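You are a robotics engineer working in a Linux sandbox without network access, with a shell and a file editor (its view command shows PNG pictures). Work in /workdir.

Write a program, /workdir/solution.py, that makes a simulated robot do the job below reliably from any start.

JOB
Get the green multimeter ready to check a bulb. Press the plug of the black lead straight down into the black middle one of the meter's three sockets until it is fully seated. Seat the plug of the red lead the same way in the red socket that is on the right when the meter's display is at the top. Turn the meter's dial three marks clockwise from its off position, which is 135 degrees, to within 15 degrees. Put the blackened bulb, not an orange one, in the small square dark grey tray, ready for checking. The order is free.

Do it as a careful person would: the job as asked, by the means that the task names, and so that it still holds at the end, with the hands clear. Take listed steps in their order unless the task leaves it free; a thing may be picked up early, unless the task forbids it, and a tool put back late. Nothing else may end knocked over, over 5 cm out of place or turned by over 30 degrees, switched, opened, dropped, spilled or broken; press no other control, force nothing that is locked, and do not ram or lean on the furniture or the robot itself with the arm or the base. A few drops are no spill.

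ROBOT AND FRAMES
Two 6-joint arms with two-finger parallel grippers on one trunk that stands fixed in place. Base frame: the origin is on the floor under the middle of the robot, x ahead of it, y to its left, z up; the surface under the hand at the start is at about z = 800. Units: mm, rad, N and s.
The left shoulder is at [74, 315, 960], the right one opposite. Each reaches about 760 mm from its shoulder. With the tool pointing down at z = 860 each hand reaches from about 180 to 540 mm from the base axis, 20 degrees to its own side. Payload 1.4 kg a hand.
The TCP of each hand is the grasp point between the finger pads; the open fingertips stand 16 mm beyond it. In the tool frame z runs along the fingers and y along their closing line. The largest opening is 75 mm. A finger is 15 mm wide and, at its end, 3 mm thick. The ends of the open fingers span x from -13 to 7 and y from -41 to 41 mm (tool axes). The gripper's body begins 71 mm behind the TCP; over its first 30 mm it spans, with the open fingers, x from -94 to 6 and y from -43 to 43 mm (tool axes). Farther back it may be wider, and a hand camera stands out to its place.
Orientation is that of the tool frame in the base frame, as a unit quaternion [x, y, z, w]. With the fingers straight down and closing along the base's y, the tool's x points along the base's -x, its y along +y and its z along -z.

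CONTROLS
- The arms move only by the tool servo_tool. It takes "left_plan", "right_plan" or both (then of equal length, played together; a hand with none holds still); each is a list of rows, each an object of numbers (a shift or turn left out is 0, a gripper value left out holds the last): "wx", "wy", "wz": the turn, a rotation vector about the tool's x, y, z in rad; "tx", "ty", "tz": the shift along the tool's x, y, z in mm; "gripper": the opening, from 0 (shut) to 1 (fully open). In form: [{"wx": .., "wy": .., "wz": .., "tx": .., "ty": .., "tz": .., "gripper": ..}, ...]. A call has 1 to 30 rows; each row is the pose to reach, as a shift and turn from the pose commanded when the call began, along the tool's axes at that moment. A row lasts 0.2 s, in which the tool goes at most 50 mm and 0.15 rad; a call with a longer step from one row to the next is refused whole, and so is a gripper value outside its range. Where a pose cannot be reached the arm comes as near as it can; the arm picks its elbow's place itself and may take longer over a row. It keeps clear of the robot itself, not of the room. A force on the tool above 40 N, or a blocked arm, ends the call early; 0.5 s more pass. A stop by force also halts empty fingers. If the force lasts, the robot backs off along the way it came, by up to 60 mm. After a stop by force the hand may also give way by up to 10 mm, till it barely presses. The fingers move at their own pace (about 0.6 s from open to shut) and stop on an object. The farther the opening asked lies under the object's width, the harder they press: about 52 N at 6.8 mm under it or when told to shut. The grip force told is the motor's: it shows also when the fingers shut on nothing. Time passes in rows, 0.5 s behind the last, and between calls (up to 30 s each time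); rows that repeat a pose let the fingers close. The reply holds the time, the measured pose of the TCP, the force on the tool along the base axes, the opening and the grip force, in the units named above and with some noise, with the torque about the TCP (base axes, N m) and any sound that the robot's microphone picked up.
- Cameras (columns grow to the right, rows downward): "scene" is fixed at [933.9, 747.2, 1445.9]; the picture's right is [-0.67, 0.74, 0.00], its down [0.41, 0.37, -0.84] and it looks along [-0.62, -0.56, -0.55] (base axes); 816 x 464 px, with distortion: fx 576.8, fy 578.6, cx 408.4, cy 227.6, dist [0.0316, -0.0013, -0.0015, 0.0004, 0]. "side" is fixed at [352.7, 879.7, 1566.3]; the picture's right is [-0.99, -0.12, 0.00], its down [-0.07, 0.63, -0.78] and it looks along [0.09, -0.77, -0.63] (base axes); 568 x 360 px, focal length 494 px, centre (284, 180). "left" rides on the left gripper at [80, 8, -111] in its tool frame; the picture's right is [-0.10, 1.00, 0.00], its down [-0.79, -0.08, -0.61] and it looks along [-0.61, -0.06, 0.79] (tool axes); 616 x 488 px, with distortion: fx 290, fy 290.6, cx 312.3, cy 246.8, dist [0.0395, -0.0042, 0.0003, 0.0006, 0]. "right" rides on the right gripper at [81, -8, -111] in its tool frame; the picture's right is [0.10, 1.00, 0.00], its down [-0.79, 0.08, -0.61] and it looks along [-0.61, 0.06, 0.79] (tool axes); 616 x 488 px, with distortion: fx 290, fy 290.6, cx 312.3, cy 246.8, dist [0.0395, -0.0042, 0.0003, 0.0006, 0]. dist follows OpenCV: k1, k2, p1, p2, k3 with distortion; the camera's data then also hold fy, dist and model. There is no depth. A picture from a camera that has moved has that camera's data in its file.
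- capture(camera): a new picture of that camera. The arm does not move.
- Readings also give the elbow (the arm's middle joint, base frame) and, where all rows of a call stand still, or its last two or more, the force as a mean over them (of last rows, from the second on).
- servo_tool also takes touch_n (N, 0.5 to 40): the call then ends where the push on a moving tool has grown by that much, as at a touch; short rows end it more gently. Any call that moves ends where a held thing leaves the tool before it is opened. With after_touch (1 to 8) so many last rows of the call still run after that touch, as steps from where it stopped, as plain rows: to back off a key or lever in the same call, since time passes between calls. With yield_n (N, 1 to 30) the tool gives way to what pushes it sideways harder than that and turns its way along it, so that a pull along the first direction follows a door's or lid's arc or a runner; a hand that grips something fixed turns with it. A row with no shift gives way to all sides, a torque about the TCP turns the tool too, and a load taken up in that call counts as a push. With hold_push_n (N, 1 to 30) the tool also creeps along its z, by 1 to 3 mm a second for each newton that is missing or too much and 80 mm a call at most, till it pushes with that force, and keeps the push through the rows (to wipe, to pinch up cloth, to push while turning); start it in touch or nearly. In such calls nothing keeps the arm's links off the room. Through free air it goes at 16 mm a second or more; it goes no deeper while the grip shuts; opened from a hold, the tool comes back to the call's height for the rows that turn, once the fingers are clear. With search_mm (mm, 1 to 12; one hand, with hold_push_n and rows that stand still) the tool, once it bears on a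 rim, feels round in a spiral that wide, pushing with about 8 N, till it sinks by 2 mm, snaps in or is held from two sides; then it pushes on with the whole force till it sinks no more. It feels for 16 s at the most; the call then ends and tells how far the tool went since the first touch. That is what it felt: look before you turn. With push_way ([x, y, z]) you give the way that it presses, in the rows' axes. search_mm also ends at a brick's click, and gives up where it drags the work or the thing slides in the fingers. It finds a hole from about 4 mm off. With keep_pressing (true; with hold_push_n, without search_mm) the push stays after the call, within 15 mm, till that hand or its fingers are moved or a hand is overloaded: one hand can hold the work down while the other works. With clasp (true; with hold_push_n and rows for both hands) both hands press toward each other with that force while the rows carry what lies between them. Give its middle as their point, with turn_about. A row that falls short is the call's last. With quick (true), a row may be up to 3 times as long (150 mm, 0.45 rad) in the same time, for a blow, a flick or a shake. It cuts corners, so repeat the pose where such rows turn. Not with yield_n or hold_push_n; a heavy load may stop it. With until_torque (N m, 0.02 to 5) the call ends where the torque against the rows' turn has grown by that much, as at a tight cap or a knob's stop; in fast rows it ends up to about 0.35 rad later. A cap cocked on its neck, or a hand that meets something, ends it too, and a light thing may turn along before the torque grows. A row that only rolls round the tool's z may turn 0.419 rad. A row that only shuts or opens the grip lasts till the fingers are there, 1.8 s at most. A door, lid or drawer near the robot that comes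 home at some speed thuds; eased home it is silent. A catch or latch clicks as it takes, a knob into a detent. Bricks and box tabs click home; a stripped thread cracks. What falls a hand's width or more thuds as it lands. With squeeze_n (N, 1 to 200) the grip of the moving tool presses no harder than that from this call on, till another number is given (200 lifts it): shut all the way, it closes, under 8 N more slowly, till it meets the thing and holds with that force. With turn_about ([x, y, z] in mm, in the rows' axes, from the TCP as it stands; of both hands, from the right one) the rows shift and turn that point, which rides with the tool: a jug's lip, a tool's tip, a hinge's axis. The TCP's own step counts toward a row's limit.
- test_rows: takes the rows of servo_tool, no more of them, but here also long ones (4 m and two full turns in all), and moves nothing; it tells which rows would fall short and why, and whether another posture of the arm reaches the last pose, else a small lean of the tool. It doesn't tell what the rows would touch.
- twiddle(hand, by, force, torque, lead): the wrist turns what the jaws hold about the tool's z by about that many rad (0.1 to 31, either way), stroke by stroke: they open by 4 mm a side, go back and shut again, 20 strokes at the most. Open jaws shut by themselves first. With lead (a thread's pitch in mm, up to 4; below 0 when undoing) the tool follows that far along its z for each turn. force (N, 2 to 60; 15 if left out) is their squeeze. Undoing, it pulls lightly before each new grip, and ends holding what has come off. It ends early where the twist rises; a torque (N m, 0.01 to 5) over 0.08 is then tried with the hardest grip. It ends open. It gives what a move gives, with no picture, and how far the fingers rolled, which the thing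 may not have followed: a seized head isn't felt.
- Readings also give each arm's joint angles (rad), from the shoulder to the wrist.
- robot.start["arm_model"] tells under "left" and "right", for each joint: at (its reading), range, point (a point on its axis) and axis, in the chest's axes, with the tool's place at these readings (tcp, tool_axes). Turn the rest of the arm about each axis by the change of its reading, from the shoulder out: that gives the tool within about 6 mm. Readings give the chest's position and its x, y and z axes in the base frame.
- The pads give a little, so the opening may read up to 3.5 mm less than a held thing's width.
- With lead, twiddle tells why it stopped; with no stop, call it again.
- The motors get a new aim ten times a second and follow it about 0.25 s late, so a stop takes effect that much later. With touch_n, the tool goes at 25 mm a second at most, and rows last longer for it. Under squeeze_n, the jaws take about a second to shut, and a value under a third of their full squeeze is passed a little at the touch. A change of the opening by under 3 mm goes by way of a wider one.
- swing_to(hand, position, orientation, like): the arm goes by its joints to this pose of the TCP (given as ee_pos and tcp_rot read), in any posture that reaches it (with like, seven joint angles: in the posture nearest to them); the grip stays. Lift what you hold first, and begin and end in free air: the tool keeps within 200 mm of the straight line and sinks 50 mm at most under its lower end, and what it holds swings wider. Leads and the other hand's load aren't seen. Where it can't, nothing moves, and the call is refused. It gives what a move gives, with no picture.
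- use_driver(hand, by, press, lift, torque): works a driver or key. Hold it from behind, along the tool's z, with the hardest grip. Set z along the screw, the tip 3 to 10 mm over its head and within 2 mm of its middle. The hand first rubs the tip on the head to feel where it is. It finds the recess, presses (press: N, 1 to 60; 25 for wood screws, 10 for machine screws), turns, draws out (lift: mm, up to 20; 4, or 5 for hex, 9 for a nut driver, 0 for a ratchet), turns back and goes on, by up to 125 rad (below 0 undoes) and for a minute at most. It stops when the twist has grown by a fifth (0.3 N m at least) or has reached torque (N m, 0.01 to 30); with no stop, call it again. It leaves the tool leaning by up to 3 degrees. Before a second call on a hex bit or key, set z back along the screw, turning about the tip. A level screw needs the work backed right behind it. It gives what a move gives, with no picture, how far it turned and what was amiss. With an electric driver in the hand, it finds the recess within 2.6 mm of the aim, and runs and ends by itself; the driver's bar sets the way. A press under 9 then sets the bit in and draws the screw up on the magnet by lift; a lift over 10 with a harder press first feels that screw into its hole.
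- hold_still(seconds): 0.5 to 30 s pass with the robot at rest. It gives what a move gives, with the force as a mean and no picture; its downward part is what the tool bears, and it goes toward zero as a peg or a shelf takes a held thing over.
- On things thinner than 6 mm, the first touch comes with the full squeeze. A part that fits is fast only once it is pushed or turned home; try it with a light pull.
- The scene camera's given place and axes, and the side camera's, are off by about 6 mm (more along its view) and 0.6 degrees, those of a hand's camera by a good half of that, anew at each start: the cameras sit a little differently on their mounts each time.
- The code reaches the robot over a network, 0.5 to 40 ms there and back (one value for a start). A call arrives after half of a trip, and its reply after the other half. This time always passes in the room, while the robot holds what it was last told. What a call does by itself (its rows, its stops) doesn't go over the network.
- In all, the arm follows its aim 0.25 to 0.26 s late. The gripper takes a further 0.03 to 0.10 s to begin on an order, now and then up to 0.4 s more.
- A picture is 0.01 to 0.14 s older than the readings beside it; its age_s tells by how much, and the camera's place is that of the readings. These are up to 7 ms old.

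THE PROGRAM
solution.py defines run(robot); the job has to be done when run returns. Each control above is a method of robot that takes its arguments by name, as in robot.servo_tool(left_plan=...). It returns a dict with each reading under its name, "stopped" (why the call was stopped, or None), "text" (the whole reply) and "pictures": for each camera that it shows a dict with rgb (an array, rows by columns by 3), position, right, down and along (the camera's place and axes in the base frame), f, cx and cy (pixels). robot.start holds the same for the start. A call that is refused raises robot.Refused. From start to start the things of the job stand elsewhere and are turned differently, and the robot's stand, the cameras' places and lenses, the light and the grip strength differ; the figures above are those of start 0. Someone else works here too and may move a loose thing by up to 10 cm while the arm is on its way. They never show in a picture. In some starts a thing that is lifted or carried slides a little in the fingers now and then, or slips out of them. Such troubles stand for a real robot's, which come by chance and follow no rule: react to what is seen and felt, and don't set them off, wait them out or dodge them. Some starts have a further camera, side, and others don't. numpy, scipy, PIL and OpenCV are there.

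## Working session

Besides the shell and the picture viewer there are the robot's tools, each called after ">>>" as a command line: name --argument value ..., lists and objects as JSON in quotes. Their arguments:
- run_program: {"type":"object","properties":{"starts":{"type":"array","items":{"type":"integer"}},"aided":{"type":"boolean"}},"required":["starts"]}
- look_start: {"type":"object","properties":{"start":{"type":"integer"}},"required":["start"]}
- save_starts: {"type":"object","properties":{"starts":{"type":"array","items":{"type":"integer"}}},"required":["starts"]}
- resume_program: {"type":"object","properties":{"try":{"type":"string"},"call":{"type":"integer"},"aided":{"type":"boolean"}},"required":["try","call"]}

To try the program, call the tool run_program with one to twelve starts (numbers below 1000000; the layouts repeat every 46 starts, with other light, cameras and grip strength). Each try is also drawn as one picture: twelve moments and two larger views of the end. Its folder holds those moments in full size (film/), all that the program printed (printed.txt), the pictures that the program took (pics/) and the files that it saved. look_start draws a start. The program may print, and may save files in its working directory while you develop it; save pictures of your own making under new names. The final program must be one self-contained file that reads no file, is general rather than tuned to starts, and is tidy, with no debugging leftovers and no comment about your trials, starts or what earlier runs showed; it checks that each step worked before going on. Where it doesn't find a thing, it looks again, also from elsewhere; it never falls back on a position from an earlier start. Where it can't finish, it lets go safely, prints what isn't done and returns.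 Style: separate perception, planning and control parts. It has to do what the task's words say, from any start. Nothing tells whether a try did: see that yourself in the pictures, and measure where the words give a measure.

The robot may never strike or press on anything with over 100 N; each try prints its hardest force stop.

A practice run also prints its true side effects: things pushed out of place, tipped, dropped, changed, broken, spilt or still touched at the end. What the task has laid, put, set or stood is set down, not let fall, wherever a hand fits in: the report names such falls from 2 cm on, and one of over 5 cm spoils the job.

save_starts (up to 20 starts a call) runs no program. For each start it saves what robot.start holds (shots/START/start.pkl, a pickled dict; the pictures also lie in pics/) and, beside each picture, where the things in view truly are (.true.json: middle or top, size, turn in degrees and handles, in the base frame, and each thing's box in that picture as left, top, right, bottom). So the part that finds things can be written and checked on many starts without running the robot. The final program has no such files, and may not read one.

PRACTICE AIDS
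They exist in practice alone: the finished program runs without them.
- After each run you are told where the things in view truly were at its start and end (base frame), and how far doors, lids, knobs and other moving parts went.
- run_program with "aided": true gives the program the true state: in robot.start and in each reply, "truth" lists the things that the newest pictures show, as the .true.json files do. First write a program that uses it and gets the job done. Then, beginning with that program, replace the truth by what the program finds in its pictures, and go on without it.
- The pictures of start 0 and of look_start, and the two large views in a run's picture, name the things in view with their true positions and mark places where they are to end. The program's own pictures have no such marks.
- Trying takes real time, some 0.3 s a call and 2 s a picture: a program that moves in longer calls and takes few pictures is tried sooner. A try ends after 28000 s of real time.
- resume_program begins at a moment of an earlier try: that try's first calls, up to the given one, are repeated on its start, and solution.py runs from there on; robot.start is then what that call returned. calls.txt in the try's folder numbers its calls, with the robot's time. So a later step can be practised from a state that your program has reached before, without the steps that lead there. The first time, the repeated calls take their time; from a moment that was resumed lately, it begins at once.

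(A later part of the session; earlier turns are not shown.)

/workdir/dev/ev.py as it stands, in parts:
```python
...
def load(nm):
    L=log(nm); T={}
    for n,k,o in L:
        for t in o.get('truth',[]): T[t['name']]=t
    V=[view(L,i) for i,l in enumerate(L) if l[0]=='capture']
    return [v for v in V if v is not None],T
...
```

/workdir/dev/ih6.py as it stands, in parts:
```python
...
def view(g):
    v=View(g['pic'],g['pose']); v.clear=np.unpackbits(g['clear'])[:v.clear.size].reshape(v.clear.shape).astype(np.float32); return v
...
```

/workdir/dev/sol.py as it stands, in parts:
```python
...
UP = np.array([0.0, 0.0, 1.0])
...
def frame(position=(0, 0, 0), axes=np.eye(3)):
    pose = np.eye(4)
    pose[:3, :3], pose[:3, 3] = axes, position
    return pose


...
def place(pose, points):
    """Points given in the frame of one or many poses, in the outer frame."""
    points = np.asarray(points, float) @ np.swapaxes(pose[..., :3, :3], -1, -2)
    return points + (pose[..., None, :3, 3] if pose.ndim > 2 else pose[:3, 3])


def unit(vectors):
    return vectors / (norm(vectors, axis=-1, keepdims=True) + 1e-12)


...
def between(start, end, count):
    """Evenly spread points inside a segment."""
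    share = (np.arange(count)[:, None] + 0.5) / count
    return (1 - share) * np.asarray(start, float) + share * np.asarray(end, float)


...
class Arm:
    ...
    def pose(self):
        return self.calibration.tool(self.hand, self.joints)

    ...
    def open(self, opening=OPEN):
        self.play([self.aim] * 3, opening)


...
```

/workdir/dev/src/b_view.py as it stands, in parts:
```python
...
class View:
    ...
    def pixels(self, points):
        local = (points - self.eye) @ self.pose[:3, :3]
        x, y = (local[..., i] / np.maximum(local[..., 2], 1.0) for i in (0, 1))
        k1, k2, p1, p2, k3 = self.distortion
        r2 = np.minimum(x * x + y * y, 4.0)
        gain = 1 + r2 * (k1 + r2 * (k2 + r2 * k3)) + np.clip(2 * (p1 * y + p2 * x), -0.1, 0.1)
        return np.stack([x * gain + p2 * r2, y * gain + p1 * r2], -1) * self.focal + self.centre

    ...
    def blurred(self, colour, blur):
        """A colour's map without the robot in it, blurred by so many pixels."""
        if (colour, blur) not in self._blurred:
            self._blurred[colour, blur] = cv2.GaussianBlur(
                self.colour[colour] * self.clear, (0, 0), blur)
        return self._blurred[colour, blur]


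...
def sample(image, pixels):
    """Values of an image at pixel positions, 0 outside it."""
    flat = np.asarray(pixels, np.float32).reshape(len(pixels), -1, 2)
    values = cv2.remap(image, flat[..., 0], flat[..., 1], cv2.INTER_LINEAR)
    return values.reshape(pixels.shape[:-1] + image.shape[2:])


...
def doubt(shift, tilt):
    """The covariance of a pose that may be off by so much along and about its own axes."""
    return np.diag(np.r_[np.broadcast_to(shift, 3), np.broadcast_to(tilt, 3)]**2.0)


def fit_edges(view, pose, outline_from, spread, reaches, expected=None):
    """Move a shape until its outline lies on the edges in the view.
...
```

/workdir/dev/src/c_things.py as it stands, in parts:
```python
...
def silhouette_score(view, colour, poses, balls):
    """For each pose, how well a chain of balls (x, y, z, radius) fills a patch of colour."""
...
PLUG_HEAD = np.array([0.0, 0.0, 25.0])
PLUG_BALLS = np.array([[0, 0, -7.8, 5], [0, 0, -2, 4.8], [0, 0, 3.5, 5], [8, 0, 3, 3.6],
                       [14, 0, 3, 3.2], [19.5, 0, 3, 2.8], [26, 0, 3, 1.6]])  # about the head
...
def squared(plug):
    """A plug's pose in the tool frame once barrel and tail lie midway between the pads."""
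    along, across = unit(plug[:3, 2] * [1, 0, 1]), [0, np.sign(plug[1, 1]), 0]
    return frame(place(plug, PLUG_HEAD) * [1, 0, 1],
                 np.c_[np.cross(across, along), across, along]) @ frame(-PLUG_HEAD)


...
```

```bash
cd /workdir/dev; sed -n 167,176p src/c_things.py; sed -n 222,228p src/c_things.py; cat > ih8.py <<'EOF'
from ih6 import *
S=np.arange(-22,22.1,1.5)
def fitp(v,colour,guess,spread,pin):
    head=frame(PLUG_HEAD); f=fit_edges(v,guess@head,partial(plug_outline,colour,pin),spread,(3,2,2)); return f._replace(pose=f.pose@inv(head))
def one(k):
    c=D[k]; out=[]; e0=inv(c['views'][0]['tool'])@c['views'][0]['expected']
    for g in c['views'][:3]:
        v=view(g); T=g['tool']; across=unit(np.cross([0,1,0],place(e0,PLUG_HEAD)-g['mount'][:3,3])); rows=[]
        for s in S:
            st=T@frame(s*across)@e0; row=[]
            for pin in(False,True):
                f=fitp(v,c['colour'],st,doubt((1,0.15,1),(0.008,0.05,0.15)),pin); p=squared(inv(T)@f.pose)
                row+=[f.matched,f.share,silhouette_score(v,c['colour'],(f.pose@frame(PLUG_HEAD))[None],PLUG_BALLS)[0],(p[:3,3]-(c['true'] if c['true'] is not None else e0[:3,3]))@across]
            im=v.blurred(c['colour'],0.5); eye=unit(place(inv(f.pose),v.eye)*[1,1,0]); side=np.cross(UP,eye)
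            def m(pts): return sample(im,v.pixels(place(f.pose,np.vstack(pts)))).mean()
            row+=[m([between(15.5*UP,20*UP,4)+y*side+3.3*eye for y in(-3,3)]),m([between(5*UP,11*UP,4)+y*side+3.3*eye for y in(-3.6,3.6)]),m([between(20*UP,30*UP,5)+y*side+3.3*eye for y in(-2,2)])]
            rows.append(row)
        out.append(rows)
    return np.array(out)
if __name__=='__main__':
    R=Pool().map(one,range(len(D))); pickle.dump(R,open('ih8.pkl','wb'))
EOF
time python ih8.py; cat > ih9.py <<'EOF'
import pickle,numpy as np
np.set_printoptions(suppress=True,precision=2,linewidth=200)
D=pickle.load(open('ih5.pkl','rb')); R=pickle.load(open('ih8.pkl','rb')); S=np.arange(-22,22.1,1.5)
F={'merit':lambda r:(r[:,1]+r[:,2])/2,'meritpin':lambda r:(r[:,5]+r[:,6])/2,'matchedpin':lambda r:r[:,4]/30,'step':lambda r:(r[:,8]+r[:,10])/2-r[:,9],
 'step+matched':lambda r:((r[:,8]+r[:,10])/2-r[:,9]+r[:,4]/30)/2,'step+share':lambda r:((r[:,8]+r[:,10])/2-r[:,9]+r[:,5])/2,'all':lambda r:((r[:,8]+r[:,10])/2-r[:,9]+r[:,4]/30+r[:,6])/3}
for n,f in F.items():
    s=n.ljust(13)
    for col in('red','black'):
      for side in(0,180):
        for first in(1,0):
          ok=[]
          for c,r in zip(D,R):
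            if c['colour']==col and c['trail']%360==side and c['true'] is not None:
              for v in (r[:1] if first else r[1:]):
                for off in(-7,0,7):
                    sc=f(v)-0.001*(S-off)**2-9*(abs(S-off)>12); ok.append(abs(v[sc.argmax(),7])<2.2)
          s+=f" {col[0]}{side}{'b' if first else 'm'} {np.mean(ok):.2f}"
    print(s)
EOF
python ih9.py
```

```text
    around = view.pixels(outer)
    spill = np.maximum(sample(image, around), 0.6 * (1 - sample(view.clear, around)))
    spill = (spill * free).sum((1, 2)) / free.sum((1, 2))
    return sample(image, view.pixels(inner)).mean((1, 2)) - spill


def thick_spots(view, colour, radius):
    """Pixels along the middle of patches of colour that are about twice the radius wide."""
    patch = cv2.morphologyEx((view.blurred(colour, 0.5) > 0.45).astype(np.uint8),
                             cv2.MORPH_CLOSE, np.ones((3, 3)))
    distinct = []
    for pose, value in sorted(matches, key=lambda match: -match[1]):
        if all(norm(place(pose - other, feet[:, :3]), axis=1).max() > 3 for other, _ in distinct):
            distinct.append((pose, value))
    return distinct


merit         r0b 0.96 r0m 0.95 r180b 0.92 r180m 0.94 b0b 0.99 b0m 0.94 b180b 1.00 b180m 0.96
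meritpin      r0b 0.99 r0m 0.85 r180b 0.92 r180m 0.94 b0b 1.00 b0m 0.94 b180b 1.00 b180m 0.96
matchedpin    r0b 0.99 r0m 0.94 r180b 0.92 r180m 0.93 b0b 1.00 b0m 0.97 b180b 0.96 b180m 0.88
step          r0b 0.97 r0m 0.93 r180b 0.53 r180m 0.57 b0b 0.92 b0m 0.47 b180b 0.67 b180m 0.56
step+matched  r0b 0.99 r0m 1.00 r180b 0.81 r180m 0.94 b0b 1.00 b0m 0.93 b180b 0.94 b180m 0.81
step+share    r0b 0.99 r0m 1.00 r180b 0.89 r180m 0.99 b0b 1.00 b0m 0.89 b180b 1.00 b180m 0.96
all           r0b 0.99 r0m 0.99 r180b 0.75 r180m 0.85 b0b 1.00 b0m 0.91 b180b 0.83 b180m 0.82
real	1m34.698s
user	2m49.153s
sys	0m2.323s
```

```bash
cd /workdir/dev; cat > ih9.py <<'EOF'
import pickle,numpy as np
D=pickle.load(open('ih5.pkl','rb')); R=pickle.load(open('ih8.pkl','rb')); S=np.arange(-22,22.1,1.5)
def mk(a,b,c,pin):
    def f(r,first):
        o=4 if pin==1 or pin==2 and first else 0
        return (a*r[:,o]/30+b*r[:,o+1]+c*r[:,o+2])/(a+b+c)
    return f
for w in((0,1,1),(1,0,1),(1,1,1),(1,1,2),(1,1,0)):
  for pin in(0,1,2):
    f=mk(*w,pin); s=f'{w} {pin}'
    for margin in(0.08,0.14):
        ok={0:[],5:[],9:[]}; bad=[]
        for c,r in zip(D,R):
            if c['true'] is not None:
              for j,v in enumerate(r):
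                z=S[np.abs(v[:,3]+0.3*(S+np.median(v[:,3]-S))).argmin()]; sc0=f(v,j==0)
                for off in(-9,-4.5,0,4.5,9):
                    d=abs(S-z-off); sc=sc0-(d>1)*margin-0.003*d-9*(d>12); good=abs(v[sc.argmax(),3])<2.2; ok[int(np.ceil(abs(off)))].append(good)
        s+=' | '+' '.join(f'{np.mean(o):.3f}' for o in ok.values())
    print(s)
EOF
python ih9.py
```

```text
(0, 1, 1) 0 | 0.994 0.954 0.960 | 0.997 0.906 0.923
(0, 1, 1) 1 | 0.976 0.900 0.902 | 0.994 0.832 0.878
(0, 1, 1) 2 | 0.994 0.952 0.957 | 0.997 0.902 0.920
(1, 0, 1) 0 | 0.949 0.744 0.787 | 0.964 0.643 0.720
(1, 0, 1) 1 | 0.940 0.829 0.853 | 0.970 0.744 0.808
(1, 0, 1) 2 | 0.955 0.780 0.807 | 0.970 0.689 0.754
(1, 1, 1) 0 | 1.000 0.969 0.970 | 1.000 0.933 0.946
(1, 1, 1) 1 | 0.985 0.946 0.948 | 1.000 0.920 0.911
(1, 1, 1) 2 | 1.000 0.973 0.972 | 1.000 0.942 0.951
(1, 1, 2) 0 | 0.982 0.897 0.893 | 0.994 0.808 0.845
(1, 1, 2) 1 | 0.961 0.882 0.888 | 0.976 0.798 0.863
(1, 1, 2) 2 | 0.985 0.908 0.897 | 0.997 0.823 0.856
(1, 1, 0) 0 | 1.000 0.985 0.987 | 1.000 0.981 0.973
(1, 1, 0) 1 | 0.997 0.987 0.978 | 0.997 0.981 0.963
(1, 1, 0) 2 | 1.000 0.988 0.990 | 1.000 0.985 0.978
```

```bash
cd /workdir/dev; wc -l src/*.py; cat ed.py; cat build.sh go.sh; grep -n "^def \|^class \|    def " src/c_things.py
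```

```text
  217 src/a_geometry.py
  221 src/b_view.py
  404 src/c_things.py
  111 src/d_calibration.py
  330 src/e_planning.py
  160 src/f_control.py
  490 src/g_job.py
 1933 total
def sub(f,a,b,n=1):
    s=open('src/'+f).read(); assert s.count(a)>=1,(f,a); open('src/'+f,'w').write(s.replace(a,b) if n==0 else s.replace(a,b,n))
def cut(f,a,b,new):
    s=open('src/'+f).read(); i=s.index(a); j=s.index(b,i) if b else len(s); open('src/'+f,'w').write(s[:i]+new+s[j:])
A,B,C,D,E,F,G='a_geometry.py b_view.py c_things.py d_calibration.py e_planning.py f_control.py g_job.py'.split()
cd /workdir/dev; cat src/*.py > sol.py
cd /workdir/dev; sh build.sh; cat sol.py $1 rec.py > ../solution.py; python -m pyflakes ../solution.py 2>/dev/null | grep -v "imported but" ; python -c "import ast;ast.parse(open('../solution.py').read())"
5:def mark_score(view, marks, poses, blur):
14:def scan_bench(view, marks, height, yaws, pitch=3.0):
36:def match_marks(view, marks, guess, shift, tilt):
41:    def score(trials, stage):
60:def meter_outline(eye):
64:    def add(points, outward, near, far, shade):
72:    def add_box(middle, half, counts, *heights_and_shade):
93:def spot_meter(view):
100:def fit_meter(view, guess, shift=5.0, tilt=0.03):
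114:def read_dial(view, meter):
125:def square(half, count):
134:def spot_tray(views):
142:def tray_shows(view, tray):
151:def silhouette_score(view, colour, poses, balls):
173:def thick_spots(view, colour, radius):
188:def match_resting(view, colour, balls, feet, attitudes, meter, bonus=lambda view, poses: 0):
195:    def poses(pixel, trials):
205:    def score(pixel, trials, _=0):
240:def gleam_bonus(view, heads):
247:def rod_outline(eye, start, end, radii, count):
260:def plug_outline(colour, with_pin, eye):
282:def fit_plug(view, colour, guess, spread, expected=None):
291:def follow_plug(view, colour, expected, spread):
295:    def score(trials, _):
307:def spot_plug(colour, meter, views):
320:def tail_heading(views, colour, plug):
332:def spot_lead(view, colour):
344:class Held:
347:    def __init__(self, name, home, arm):
351:    def point(self):
355:def squared(plug):
362:class HeldPlug(Held):
363:    def __init__(self, colour, home, arm, trail):
367:    def sighting(self, view, tool):
371:    def has_slid(self, view, tool):
386:def spot_bulb(meter, views):
398:def bulb_in(view, tray):
```

```bash
cd /workdir/dev; cat src/g_job.py
```

```text
# ======================================================================================
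# The job
# ======================================================================================

class Job:
    # Places that a hand's camera is aimed at, one after another, to search the bench.
    SURVEY = {"left": [(480, 260), (620, 300), (400, 130), (600, 130), (450, 420)],
              "right": [(540, -140), (400, -230), (600, -280), (380, -50), (620, -20)]}

    def __init__(self, robot):
        self.calibration = Calibration()
        readings = dict(robot.start)
        self.arms = {hand: Arm(robot, hand, self.calibration, readings) for hand in SIDE}
        self.eyes = Eyes(robot, self.arms, self.calibration)
        self.planner = Planner(self.calibration)
        self.seen, self.first_seen = {}, {}  # the things' poses
        self.dial = None  # its angle, if that was read since it was last turned
        self.seated = self.eyes.seated.values()
        self.held = {}  # what each hand holds
        self.drawn = np.zeros(3)  # how far the robot has moved the meter
        self.mounted = set()

    @property
    def meter(self):
        return self.calibration.meter()

    # --- Looking ---------------------------------------------------------------------

    def park(self, hand):
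        arm = self.arms[hand]
        if norm(arm.pose[:3, 3] - park_pose(hand)[:3, 3]) > 30:
            arm.rise(TRAVEL_Z + 25)
            arm.travel(park_pose(hand), opening=OPEN)

    def clear_hands(self):
        for hand in SIDE:
            self.park(hand)

    def look_at(self, hand, target, swing=0.0, distance=210.0):
        """Clear the bench of the other arm and aim this hand's camera at a point."""
        arm = self.arms[hand]
        self.park(OTHER[hand])
        arm.travel(self.planner.viewpoint(hand, target, swing, distance))
        if hand not in self.mounted and arm.opening > 70 and self.eyes.learn_mount(hand):
            self.mounted.add(hand)
        return self.eyes.look(hand)

    def survey(self, hand):
        """Views of the bench: the fixed cameras' first, then the hand's from several places."""
        yield from self.eyes.overviews()
        for x, y in self.SURVEY[hand]:
            yield self.look_at(hand, np.array([x, y, BENCH_Z]), distance=270)[0]

    def sight_meter(self, hand, swing=0.0):
        """A close view of the meter; it is searched for if it is not where it was."""
        if any(self.calibration.trusted.values()):
            view, seen = self.look_at(hand, place(self.meter, DIAL), swing, 190)
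            if seen is not None:
                return view
        for overview in self.survey(hand):
            pose, score = spot_meter(overview)
            if score > 0.25:
                self.calibration.doubt_meter(12, pose)
                view, seen = self.look_at(hand, place(self.meter, DIAL), swing)
                if seen is not None:
                    return view
        raise Setback("the meter was not found")

    def locate(self, hand, name, spot, swings=(0,)):
        """A thing's pose and the close views that show it; spot rates what some views show.

        A poor likeness will only do once the whole bench has been searched."""
        def ranked(views):
            return sorted(((merit, pose) for merit, pose in spot(views)
                           if norm(pose[:3, 3] - arm_root(hand)) < REACH), key=lambda c: -c[0])

        def leads():
            if name in self.seen:
                yield self.seen[name]
            for view in self.survey(hand):
                yield from (pose for merit, pose in ranked([view])[:3] if merit > 0.55)

        visited, best = [], (0, None, None)
        for lead in leads():
            while all(norm(lead[:2, 3] - point[:2]) > 45 for point in visited):
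                visited.append(np.r_[lead[:2, 3], BENCH_Z + 15])
                views = [self.look_at(hand, visited[-1], swing)[0] for swing in swings]
                for merit, lead in reversed(ranked(views)):  # the best comes last: the next lead
                    if merit > best[0] and norm(lead[:2, 3] - visited[-1][:2]) <= 45:
                        best = merit, lead, views
            if best[0] > max(0.8, 0.87 - 0.02 * len(visited)):
                break
        if best[0] < 0.65:
            raise Stuck(f"the {name} was not found")
        self.seen[name] = best[1]
        self.first_seen.setdefault(name, best[1])
        return best[1:]

    # --- The dial --------------------------------------------------------------------

    def dial_angle(self, hand):
        """The dial's angle; if a lead has since come to lie on its pointer, the last one read."""
        for swing in (0, 0.6, -0.6):
            angle = read_dial(self.sight_meter(hand, swing), self.meter)
            if angle is not None:
                self.dial = angle
                break
        if self.dial is None:
            raise Setback("the dial's pointer was not seen")
        return self.dial

    def set_dial(self):
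        hand = "left"
        for stroke in range(8):
            angle = self.dial_angle(hand)
            if abs(angle - DIAL_GOAL) < 7 * DEG:
                return
            if stroke == 0:
                self.draw_meter_near()
            marks = abs(DIAL_GOAL - angle) / DIAL_MARK
            angles = np.linspace(angle, DIAL_GOAL, max(2, round(3 * marks) + 1))
            self.dial = None
            try:
                hand = self.stroke_dial([self.meter] * len(angles), angles, -3 * UP, hand)
            except Stuck:
                self.slide_meter(self.drawn - 30 * unit(from_shoulder("left", self.meter)))
        raise Setback("the dial does not stay at its mark")

    def slide_meter(self, way):
        """Slide the meter by its dial until it lies this way from where it was found."""
        hand, angle = "left", self.dial_angle("left")
        for _ in range(5):
            before, rest = self.meter, way - self.drawn
            if norm(rest) < 15:
                return
            steps = np.linspace(0, rest, 2 + int(norm(rest) / 10))
            meters = [frame(step) @ before for step in steps]
            hand = self.stroke_dial(meters, [angle] * len(meters), 2 * UP + unit(rest), hand)
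            angle = self.dial_angle(hand)
            self.drawn += (self.meter - before)[:3, 3]
        raise Setback("the meter does not slide")

    def draw_meter_near(self):
        shift = self.planner.meter_shift(self.seen.get("tray"))
        if shift.any():
            self.slide_meter(self.drawn + shift)

    def return_meter(self):
        if norm(self.drawn) > 25:
            self.slide_meter(np.zeros(3))

    def stroke_dial(self, meters, angles, force, looking):
        """Take the dial's bar through these places of the meter and angles; gives the hand used."""
        hand, opening, poses = self.planner.dial_stroke(meters, angles, self.seated)
        arm = self.arms[hand]
        poses, slide = inv(self.meter) @ poses, inv(self.meter) @ meters[len(poses) - 1]
        if hand != looking:
            self.sight_meter(hand)
        before = self.meter
        arm.travel(self.meter @ poses[0], opening=opening)
        for height, tolerance in ((14, 3), (0.5, 1.5)):
            if self.eyes.look(hand)[1] is None or norm((self.meter - before)[:3, 3]) > 10:
                break
            arm.settle(raised(self.meter @ poses[0], height), tolerance)
        else:
            if abs(arm.grip(30) - (opening - 20)) < 5:
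                poses = self.meter @ poses @ inv(self.meter @ poses[0]) @ arm.pose
                aims = [arm.aim] + [arm.bearing_on(pose, 12 * UP, force) for pose in poses]
                arm.play([aim for pair in zip(aims, aims[1:]) for aim in np.linspace(*pair, 4)[1:]])
                arm.press(frame(arm.pose[:3, 3], poses[-1, :3, :3]), 12 * UP, 0)
                self.calibration.move_meter(slide[:3, 3])
            arm.open(opening)
        arm.rise()
        arm.open()
        return hand

    # --- Holding things ----------------------------------------------------------------

    def holds(self, arm):
        return arm.hand in self.held and arm.opening > 0.6 * self.held[arm.hand].width

    def check_hold(self, arm):
        if not self.holds(arm):
            raise Setback(f"the {self.held[arm.hand].name} slipped out of the fingers")

    def carry(self, arm, goal, straight=False):
        went = arm.move(goal, 10 if straight else 15, straight)
        self.seen[self.held[arm.hand].name] = arm.pose @ self.held[arm.hand].pose
        self.check_hold(arm)
        if not went and norm((arm.pose - goal)[:3, 3]) > 25:
            raise Setback(f"the {arm.hand} hand was held up")

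    def carry_over(self, arm, goal, height):
        """Lift what the hand holds to this height and carry it to above a pose of the hand."""
        point = self.held[arm.hand].point
        for pose, straight in ((arm.pose, True), (goal, False)):
            self.carry(arm, raised(pose, max(0, height - place(pose, point)[2])), straight)

    def release(self, arm):
        self.held.pop(arm.hand, None)
        if arm.opening < 30:
            arm.open(max(19, arm.opening + 9))
        arm.rise()
        arm.open()

    def let_go(self):
        """Put back what a hand still holds where it took it, and clear both hands."""
        for arm in self.arms.values():
            if self.holds(arm):
                held = self.held[arm.hand]
                goal = held.home @ inv(held.pose)
                with suppress(Setback):
                    if norm((goal - arm.pose)[:2, 3]) > 15:
                        self.carry_over(arm, goal, TRAVEL_Z)
                    self.seen[held.name] = held.home
                    arm.settle(raised(goal, 6), 3)
                    arm.press(raised(goal, -2), held.point, 1)
            self.release(arm)

    # --- The plugs -------------------------------------------------------------------

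    def find_plug(self, colour):
        """A loose plug's pose, close views of it and boxes round what is in the way."""
        plug, views = self.locate("left", colour + " plug",
                                  partial(spot_plug, colour, self.meter), (-0.6, 0.6))
        others = [] if self.seated else spot_plug(OTHER[colour], self.meter, views)
        others = [pose for merit, pose in others if merit > 0.85]
        boxes = plug_boxes(others[0]) if others else []
        return plug, views, meter_boxes(self.meter, self.seated) + boxes

    def close_in(self, colour, plug, hold, opening):
        """Bring the open fingers round a plug, looking on the way; gives its pose as last seen."""
        arm, spread = self.arms["left"], doubt(3, (0.03, 0.03, 0.08))
        arm.travel(plug @ hold, opening=opening)
        for least, height in ((0.5, 25), (0.4, 0), (0.25, None)):
            view, _ = self.eyes.look("left")
            fit, merit = follow_plug(view, colour, plug, spread + doubt(1.5, 0.02))
            if merit < least:
                raise Setback(f"the {colour} plug is no longer where it was")
            plug, spread = fit.pose, fit.spread
            if height is not None or norm((plug @ hold - arm.pose)[:3, 3]) > 2.5:
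                arm.settle(raised(plug @ hold, height or 0), 3 if height else 1.5)
        return plug

    def pinch(self, take, widths, name):
        """Set the open fingertips down on the bench and shut them on something thin."""
        arm = self.arms["left"]
        arm.press(raised(take, -3), 15 * UP, 2, wobble=1.5)
        if not widths[0] < arm.grip(30) < widths[1]:
            raise Setback(f"the fingers missed the {name}")
        arm.press(arm.pose, 15 * UP, 0)

    def draw_out(self, colour):
        """Lift a plug that cannot be seen or taken by its lead, and lay it on the open bench."""
        arm, name = self.arms["left"], colour + " plug"
        plug, home = self.seen[name], self.first_seen[name]
        target = np.average([plug[:2, 3], home[:2, 3], LEADS_FROM], 0, weights=(2, 1, 1))
        view, _ = self.look_at("left", np.r_[target, BENCH_Z])
        take, lay = self.planner.lead_pull(spot_lead(view, colour), plug, home,
                                           meter_boxes(self.meter, self.seated))
        arm.travel(take, opening=40)
        arm.settle(raised(take, 4), 3)
        self.pinch(take, (1, 6), colour + " lead")
        arm.rise(LEAD_Z)
        arm.move(raised(lay, LEAD_Z - lay[2, 3]), 15)
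        arm.settle(lay, 4)
        self.release(arm)
        self.seen[name] = lay

    def stand_up(self, colour, plug, boxes):
        """Take a fallen plug by its tail and stand it on its pin, loose between the fingers."""
        arm, name = self.arms["left"], colour + " plug"
        take, hold, stand = self.planner.righting(plug, self.first_seen[name], boxes)
        plug = self.close_in(colour, plug, inv(plug) @ raised(plug @ take, 4), 24)
        self.pinch(plug @ take, (3.5, 10), name)
        held = self.held["left"] = Held(name, plug @ take @ inv(hold), arm)
        goal = stand @ inv(held.pose)
        for pose in (arm.pose, goal):
            self.carry(arm, raised(pose, TRAVEL_Z + 10 - pose[2, 3]), True)
        arm.settle(raised(goal, 6), 3)
        arm.settle(raised(goal, -1), tries=1)
        del self.held["left"]
        self.seen[name] = level(stand, BENCH_Z)
        arm.settle(self.seen[name] @ loose_hold(hold), 4, stride=15, opening=17)
        return self.seen[name]

    def slide_to_barrel(self, colour, plug, hold):
        """Slide the loose fingers along a plug's tail into a hold; gives its pose as last seen."""
        arm = self.arms["left"]
        for short in (12, 0, None):
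            view, _ = self.eyes.look("left")
            fit, merit = follow_plug(view, colour, plug, doubt(3, (0.15, 0.08, 0.12)))
            plug = fit.pose if merit > 0.4 else plug
            if short is not None:
                upright = arm.pose @ squared(inv(arm.pose) @ plug)
                arm.settle(upright @ frame((short, 0, 0)) @ hold, 3 if short else 1.5)
        return plug

    def grip_plug(self, colour, least):
        """Grip a plug by its barrel, having first stood it up if it lies badly."""
        arm = self.arms["left"]
        plug, views, boxes = self.find_plug(colour)
        tail = tail_heading(views, colour, plug)
        try:
            hold, trail = self.planner.plug_grasp(colour, plug, tail, self.seated, boxes)
        except Stuck:
            plug = self.stand_up(colour, plug, boxes)
            tail += wrap(bearing(plug[:, 0]) - tail)
            hold, trail = self.planner.plug_grasp(colour, plug, tail, self.seated, boxes,
                                                  heading_of(arm.pose))
            plug = self.slide_to_barrel(colour, plug, hold)
        else:
            plug = self.close_in(colour, plug, hold, 36)
        if 7.8 < arm.grip(200) < 10:
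            held = self.held["left"] = HeldPlug(colour, plug, arm, trail)
            for lift in (0, 25):  # lifted, it shows above what may have hidden it
                self.carry(arm, raised(arm.pose, lift), True)
                if held.sighting(self.eyes.look("left", learn=False)[0], arm.pose)[1] > least:
                    return held
        raise Setback(f"the fingers got no good hold on the {colour} plug")

    def take_plug(self, colour):
        """Try for a good hold on a plug, asking a little less of its likeness each time."""
        for least in (0.45, 0.42, 0.38):
            try:
                return self.grip_plug(colour, least)
            except Setback as setback:
                self.let_go()
                if isinstance(setback, Stuck) and colour + " plug" in self.first_seen:
                    self.draw_out(colour)
        return self.grip_plug(colour, 0.3)

    def over_seat(self, held, seat, height):
        """The tool's pose with the pin's tip this high over the mouth of its socket."""
        return raised(self.meter @ seat, SEATED_DEPTH + height) @ inv(held.pose)

    def pin_place(self, held, seat):
        """Where the pin's tip is, from the mouth of its socket; the loaded arm reads too low."""
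        arm = self.arms["left"]
        meter = self.eyes.look("left", learn=False)[1]
        meter = inv(raised(arm.pose, 1)) @ self.meter if meter is None else meter
        return place(inv(meter @ seat), held.point) - SEATED_DEPTH * UP

    def as_expected(self, held):
        """Look whether the meter and the plug in the fingers are where they were."""
        arm, before = self.arms["left"], self.meter
        self.check_hold(arm)
        view, seen = self.eyes.look("left")
        slid = held.has_slid(view, arm.pose)
        if seen is None:
            self.sight_meter("left")
        return seen is not None and not slid and norm((self.meter - before)[:3, 3]) < 10

    def bring_plug(self, held):
        """Carry the plug over its socket; gives its seat on the meter."""
        arm = self.arms["left"]
        for _ in range(5):
            seats = self.planner.seating(held.colour, inv(held.pose), held.trail, self.seated)
            seat = cheapest(seats, f"the {held.colour} socket is out of reach")
            goal = self.over_seat(held, seat, 30)
            self.carry_over(arm, goal, LEAD_Z if norm((goal - arm.pose)[:2, 3]) > 60 else CARRY_Z)
            self.carry(arm, goal, True)
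            if self.as_expected(held):
                arm.settle(self.over_seat(held, seat, 12), 3)
                if self.as_expected(held):
                    return seat
        raise Setback(f"the {held.name} could not be brought over its socket")

    def insert(self, held, seat):
        """Set the pin down where the hole most likely is until it sinks in, and push it home.

        Gives False if the plug or the meter has shifted meanwhile."""
        arm = self.arms["left"]
        search = HoleSearch(place(inv(held.pose), self.eyes.mounts["left"][:3, 3]) - PLUG_HEAD)
        for _ in range(14):
            arm.settle(self.over_seat(held, seat, search.face + 6), 1.5)
            if not self.as_expected(held):
                return False
            arm.land(held.point, place(self.meter @ seat, search.aim() + SEATED_DEPTH * UP))
            arm.press(raised(arm.pose, -3), held.point, 5, wobble=3)
            tip = self.pin_place(held, seat)
            self.check_hold(arm)
            hole = seat @ frame(tip * [0.8, 0.8, 0])
            if search.sunk(tip) and self.push_home(held, hole, search.face):
                return True
            search.missed(tip)
            arm.press(arm.pose, held.point, 0)
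            arm.move(raised(arm.pose, search.face + 6 - tip[2]), 3, True)
        raise Setback(f"the {held.name} did not find its socket")

    def push_home(self, held, seat, face):
        """Press ever harder until the plug snaps in; gives whether it is seated."""
        arm, goal = self.arms["left"], self.over_seat(held, seat, -SEATED_DEPTH - 1)
        snapped = arm.heard("snap")
        for force in (12, 15, 18, 22, 26, 30):
            arm.press(goal, held.point, force, wobble=2 * (force > 12))
            snapped_before, snapped = snapped, snapped or arm.heard("snap")
            depth = face - self.pin_place(held, seat)[2]
            if snapped_before or not snapped and depth < 4.5:
                break
        arm.press(arm.pose, held.point, 1)
        return snapped and depth > 8

    def seat_plug(self, colour):
        if colour in self.eyes.seated:
            return
        self.sight_meter("left")
        self.draw_meter_near()
        held = self.take_plug(colour)
        for _ in range(5):
            seat = self.bring_plug(held)
            if self.insert(held, seat):
                self.eyes.seated[colour] = seat
                return self.release(self.arms["left"])
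        raise Setback(f"the {colour} plug did not go into its socket")

    # --- The bulb --------------------------------------------------------------------

    def take_bulb(self, tray):
        arm, name = self.arms["right"], "blackened bulb"

        def spot(views):
            return spot_bulb(self.meter, views)

        bulb, views = self.locate("right", name, spot)
        hold = self.planner.bulb_grasp(bulb, tray, views[0])
        bulb = level(bulb, bulb[2, 3])
        arm.travel(bulb @ hold, opening=39)
        for height in (45, 22):
            arm.settle(raised(bulb @ hold, height), 3)
            near = [(-merit, pose) for merit, pose in spot([self.eyes.look("right")[0]])
                    if merit > 0.3 and norm((pose - bulb)[:3, 3]) < 15]
            bulb[:2, 3] = cheapest(near, f"the {name} is no longer where it was")[:2, 3]
        arm.settle(bulb @ hold, 2)
        if norm((arm.pose - bulb @ hold)[:2, 3]) > 5 or not 22.5 < arm.grip(15) < 27:
            raise Setback(f"the fingers missed the {name}")
        self.held["right"] = Held(name, bulb, arm)
        return self.held["right"]

    def lay_bulb(self, held, tray):
        """Carry the bulb low over the bench and set it down in the tray."""
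        arm = self.arms["right"]
        for _ in range(3):
            goal = cheapest(self.planner.bulb_placings(inv(held.pose), tray),
                            "the tray is out of reach")
            way = between(arm.pose[:3, 3], goal[:3, 3], 10)
            free = gaps(way, meter_boxes(self.meter)).min() > 45
            self.carry_over(arm, goal, BENCH_Z + (55 if free else 85))
            if tray_shows(self.eyes.look("right")[0], tray):
                arm.settle(raised(goal, 6), 3)
                self.check_hold(arm)
                arm.press(raised(goal, -2), held.point, 2)
                return self.release(arm)
            tray, _ = self.locate("right", "tray", spot_tray)
        raise Setback("the tray is not where it was")

    def tray_bulb(self):
        if not self.calibration.trusted["right"]:
            self.sight_meter("right")
        for _ in range(3):
            tray, views = self.locate("right", "tray", spot_tray)
            if bulb_in(views[0], tray):
                return
            self.lay_bulb(self.take_bulb(tray), tray)
        raise Setback("the bulb does not show in the tray")


def run(robot):
    job = Job(robot)
    bulb = "the blackened bulb is not in the tray", job.tray_bulb
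    dial = "the dial is not set", job.set_dial
    plugs = [(f"the {colour} plug is not seated", partial(job.seat_plug, colour))
             for colour in ("red", "black")]
    meter = "the meter is not back in its place", job.return_meter
    hands = "the hands are not clear", job.clear_hands
    undone = {}
    for lack, step in (hands, bulb, dial, *plugs, *plugs, meter, dial, meter, bulb, hands):
        for _ in range(4):
            try:
                step()
                undone.pop(lack, None)
                break
            except (Setback, robot.Refused) as setback:
                undone[lack] = setback
                with suppress(robot.Refused):
                    job.let_go()
    for lack, setback in undone.items():
        print(f"Not done: {lack} ({setback}).")
```

```bash
cd /workdir/dev; sed -n 240,404p src/c_things.py; cat ih9.py
```

```text
def gleam_bonus(view, heads):
    """For each pose of a plug's head: the pin of a lying plug should gleam."""
    pin = view.pixels(place(heads, between((0, 0, 1), (0, 0, PIN_LENGTH - 2), 5) - PLUG_HEAD))
    gleam = sample(view.blurred("gleam", 1), pin).mean(1)
    return 0.25 * (gleam - 0.35) * ramp(np.abs(heads[:, 2, 2]), 0.85, 0.6)


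def rod_outline(eye, start, end, radii, count):
    """Points, directions along and directions outward of a tapering rod's silhouette."""
    axis = unit(end - start)
    across = unit(np.cross(axis, eye - start))
    lines = [(between(start + s * radii[0] * across, end + s * radii[1] * across, count),
              np.tile(axis, (count, 1)), np.tile(s * across, (count, 1))) for s in (-1, 1)]
    spokes = ring(2 * count)[:, :2] @ [across, np.cross(axis, across)]
    for middle, radius, way in ((start, radii[0], -axis), (end, radii[1], axis)):
        rim = spokes[(spokes @ (eye - middle)) * (way @ (eye - middle)) < 0]
        lines.append((middle + (radius - CHAMFER) * rim, np.cross(axis, rim), rim + way))
    return [np.vstack(column) for column in zip(*lines)]


def plug_outline(colour, with_pin, eye):
    """The silhouette of a plug and the near edge of its lit top, about its head."""
    pin = -PLUG_HEAD, PIN_LENGTH * UP - PLUG_HEAD, (PIN_RADIUS,) * 2
    barrel = pin[1], PLUG_HEIGHT * UP - PLUG_HEAD, (BARREL_RADIUS,) * 2
    root = TAIL_HEIGHT * UP - PLUG_HEAD
    tail = root, root + [TAIL_LENGTH, 0, 0], TAIL_RADII
    toward = unit(eye * [1, 1, 0])
    near = ring(24)[(ring(24) @ toward > 0.5) & (unit(eye)[2] > 0.25)]
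    top = barrel[1] + (BARREL_RADIUS - CHAMFER) * near, np.cross(UP, near), near - UP
    parts = [(rod_outline(eye, *barrel, 12), tail, colour), (top, tail, "light"),
             (rod_outline(eye, *tail, 8), barrel, colour)]
    if with_pin and toward[0] < 0.9:  # else the lead hangs before the pin
        parts.append((rod_outline(eye, *pin, 6), barrel, "black"))
    pieces = []
    for (points, along, outward), (start, end, radii), shade in parts:
        offsets = between(start, end, 6)[None] - points[:, None]
        apart = norm(np.cross(offsets, unit(points - eye)[:, None]), axis=2)
        free = (apart - np.linspace(*radii, 6)).min(1) > 0.8
        pieces.append((points[free], along[free], outward[free], shade))
    return outline_of(pieces)


def fit_plug(view, colour, guess, spread, expected=None):
    """The plug's exact pose near a guess; the spread is that of its head."""
    head = frame(PLUG_HEAD)
    dark_pin = guess[2, 2] > 0.8 and guess[2, 3] < BENCH_Z + 15  # standing, it mirrors the bench
    fit = fit_edges(view, guess @ head, partial(plug_outline, colour, dark_pin), spread,
                    (4, 3, 2, 2), None if expected is None else expected @ head)
    return fit._replace(pose=fit.pose @ inv(head))


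def follow_plug(view, colour, expected, spread):
    """The plug's fit within some millimetres of where it is expected, and its merit."""
    scale = np.linalg.cholesky(spread).T

    def score(trials, _):
        poses = expected @ frame(PLUG_HEAD) @ screw(trials @ scale)
        return (silhouette_score(view, colour, poses, PLUG_BALLS) + gleam_bonus(view, poses)
                - 0.003 * (trials**2).sum(1))

    best, value = maximise(score, 1.5 * np.random.default_rng(0).normal(size=(400, 6)), 5, 150)
    rough = expected @ frame(PLUG_HEAD) @ screw(best @ scale) @ frame(-PLUG_HEAD)
    fit = max((fit_plug(view, colour, start, spread, expected) for start in (expected, rough)),
              key=lambda fit: fit.matched)
    return fit, (value + fit.share) / 2


def spot_plug(colour, meter, views):
    """Merits and poses of what may be the loose plug of this colour, judged in all the views."""
    for first, *others in permutations(views):
        for head, score in match_resting(first, colour, PLUG_BALLS, PLUG_FEET, PLUG_ATTITUDES,
                                         meter, gleam_bonus)[:24]:
            fit = fit_plug(first, colour, head @ frame(-PLUG_HEAD), doubt(2, (0.15, 0.12, 0.2)))
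            merits = [(score + fit.share) / 2]
            for view in others:
                fit, merit = follow_plug(view, colour, fit.pose, fit.spread + doubt(2.5, 0.02))
                merits.append(merit)
            yield np.mean(merits), fit.pose


def tail_heading(views, colour, plug):
    """The heading of a plug's tail, counted round the way that its lead bends."""
    bends, share = np.linspace(-2.4, 2.4, 49), np.linspace(0, 1, 30)
    end, heading = place(plug, (TAIL_LENGTH, 0, TAIL_HEIGHT)), bearing(plug[:, 0])
    flat = 2 * np.cumsum(np.exp(1j * (heading + np.outer(bends, share))), 1)
    drop = np.broadcast_to((BENCH_Z + 4 - end[2]) * np.sin(1.4 * share)**2, flat.shape)
    pixels = [view.pixels(end + np.dstack([flat.real, flat.imag, drop])) for view in views]
    bend = bends[sum(sample(view.blurred(colour, 4), path).sum(1)
                     for view, path in zip(views, pixels)).argmax()]
    return wrap(heading + bend) - bend


def spot_lead(view, colour):
    """Merits and poses (x along it) of what may be pieces of a lead that lie on the bare bench."""
    line = between((-14, 0, 0), (14, 0, 0), 9)
    sides = np.vstack([line + [0, y, 0] for y in (-12, -6, 6, 12)])
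    marks = [(colour, 1, line), (colour, -2, sides), ("ground", 1, sides)]
    turns = screw(np.outer(np.arange(0, 180, 6) * DEG, np.eye(6)[5]))
    for pixel in thick_spots(view, colour, LEAD_RADIUS):
        poses = frame(view.on_level(pixel, BENCH_Z + 8)) @ turns
        scores = mark_score(view, marks, poses, 1)
        yield scores.max() - 1, poses[scores.argmax()]


class Held:
    """A thing between the fingers: where it was taken, its pose in the tool frame, its width."""

    def __init__(self, name, home, arm):
        self.name, self.home, self.pose, self.width = name, home, inv(arm.pose) @ home, arm.opening

    @property
    def point(self):
        return self.pose[:3, 3]


def squared(plug):
    """A plug's pose in the tool frame once barrel and tail lie midway between the pads."""
    along, across = unit(plug[:3, 2] * [1, 0, 1]), [0, np.sign(plug[1, 1]), 0]
    return frame(place(plug, PLUG_HEAD) * [1, 0, 1],
                 np.c_[np.cross(across, along), across, along]) @ frame(-PLUG_HEAD)


class HeldPlug(Held):
    def __init__(self, colour, home, arm, trail):
        super().__init__(colour + " plug", home, arm)
        self.colour, self.trail, self.pose = colour, trail, squared(self.pose)

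    def sighting(self, view, tool):
        return follow_plug(view, self.colour, tool @ self.pose,
                           doubt((1.2, 0.15, 1.8), (0.008, 0.05, 0.15)))

    def has_slid(self, view, tool):
        """Whether a view shows it clearly elsewhere in the fingers; that pose is then taken up."""
        fit, merit = self.sighting(view, tool)
        ends = [[0, 0, PIN_LENGTH], [0, 0, PLUG_HEIGHT]]
        before, after = (view.pixels(place(pose, ends)) for pose in (tool @ self.pose, fit.pose))
        slid = merit > 0.6 and norm(after - before, axis=1).max() > 3
        if slid:
            self.pose = squared(inv(tool) @ fit.pose)
        return slid


BULB_BALLS = np.array([[0, 0, 0, GLOBE_RADIUS], [10, 0, 0, 9], [20, 0, 0, 7.5], [27, 0, 0, 7.5]])
BULB_LYING = np.array([[9 * DEG, 0, 0]])


def spot_bulb(meter, views):
    """Merits and poses of what may be the blackened bulb: a smoky globe with a bright cap."""
    view, cloud = views[0], np.vstack([ring(8) + [0, 0, z] for z in (-0.5, 0, 0.5)])
    for pose, score in match_resting(view, "drab", BULB_BALLS, BULB_BALLS, BULB_LYING, meter):
        globe, cap = (np.percentile(sample(view.balanced, view.pixels(place(pose, points))), 75, 0)
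                      for points in (7 * cloud, 4.5 * cloud + [24, 0, 0]))
        around = view.pixels(place(pose, BULB_MIDDLE + 22 * ring(24)))
        orange = sample(view.colour["orange"], around)
        faults = ramp(globe[0], 100, 130), ramp(cap[2] - globe[2], 45, 10), ramp(orange.sum(), 0, 2)
        yield score - 0.3 * sum(faults), pose


def bulb_in(view, tray):
    """Whether a smoky globe shows against the bluish floor of the tray."""
    grid = np.moveaxis(np.mgrid[-44:45, -44:45, 0:1][..., 0], 0, -1)
    r, _, b = cv2.split(sample(view.balanced, view.pixels(place(tray, grid))))
    warmth = (r - b) / (r + b + 1)
    smoky = (warmth > np.median(warmth) + 0.07) & (r < 95)
    return cv2.blur(smoky.astype(np.float32), (15, 15), borderType=cv2.BORDER_CONSTANT).max() > 0.7
import pickle,numpy as np
D=pickle.load(open('ih5.pkl','rb')); R=pickle.load(open('ih8.pkl','rb')); S=np.arange(-22,22.1,1.5)
def mk(a,b,c,pin):
    def f(r,first):
        o=4 if pin==1 or pin==2 and first else 0
        return (a*r[:,o]/30+b*r[:,o+1]+c*r[:,o+2])/(a+b+c)
    return f
for w in((0,1,1),(1,0,1),(1,1,1),(1,1,2),(1,1,0)):
  for pin in(0,1,2):
    f=mk(*w,pin); s=f'{w} {pin}'
    for margin in(0.08,0.14):
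        ok={0:[],5:[],9:[]}; bad=[]
        for c,r in zip(D,R):
            if c['true'] is not None:
              for j,v in enumerate(r):
                z=S[np.abs(v[:,3]+0.3*(S+np.median(v[:,3]-S))).argmin()]; sc0=f(v,j==0)
                for off in(-9,-4.5,0,4.5,9):
                    d=abs(S-z-off); sc=sc0-(d>1)*margin-0.003*d-9*(d>12); good=abs(v[sc.argmax(),3])<2.2; ok[int(np.ceil(abs(off)))].append(good)
        s+=' | '+' '.join(f'{np.mean(o):.3f}' for o in ok.values())
    print(s)
```

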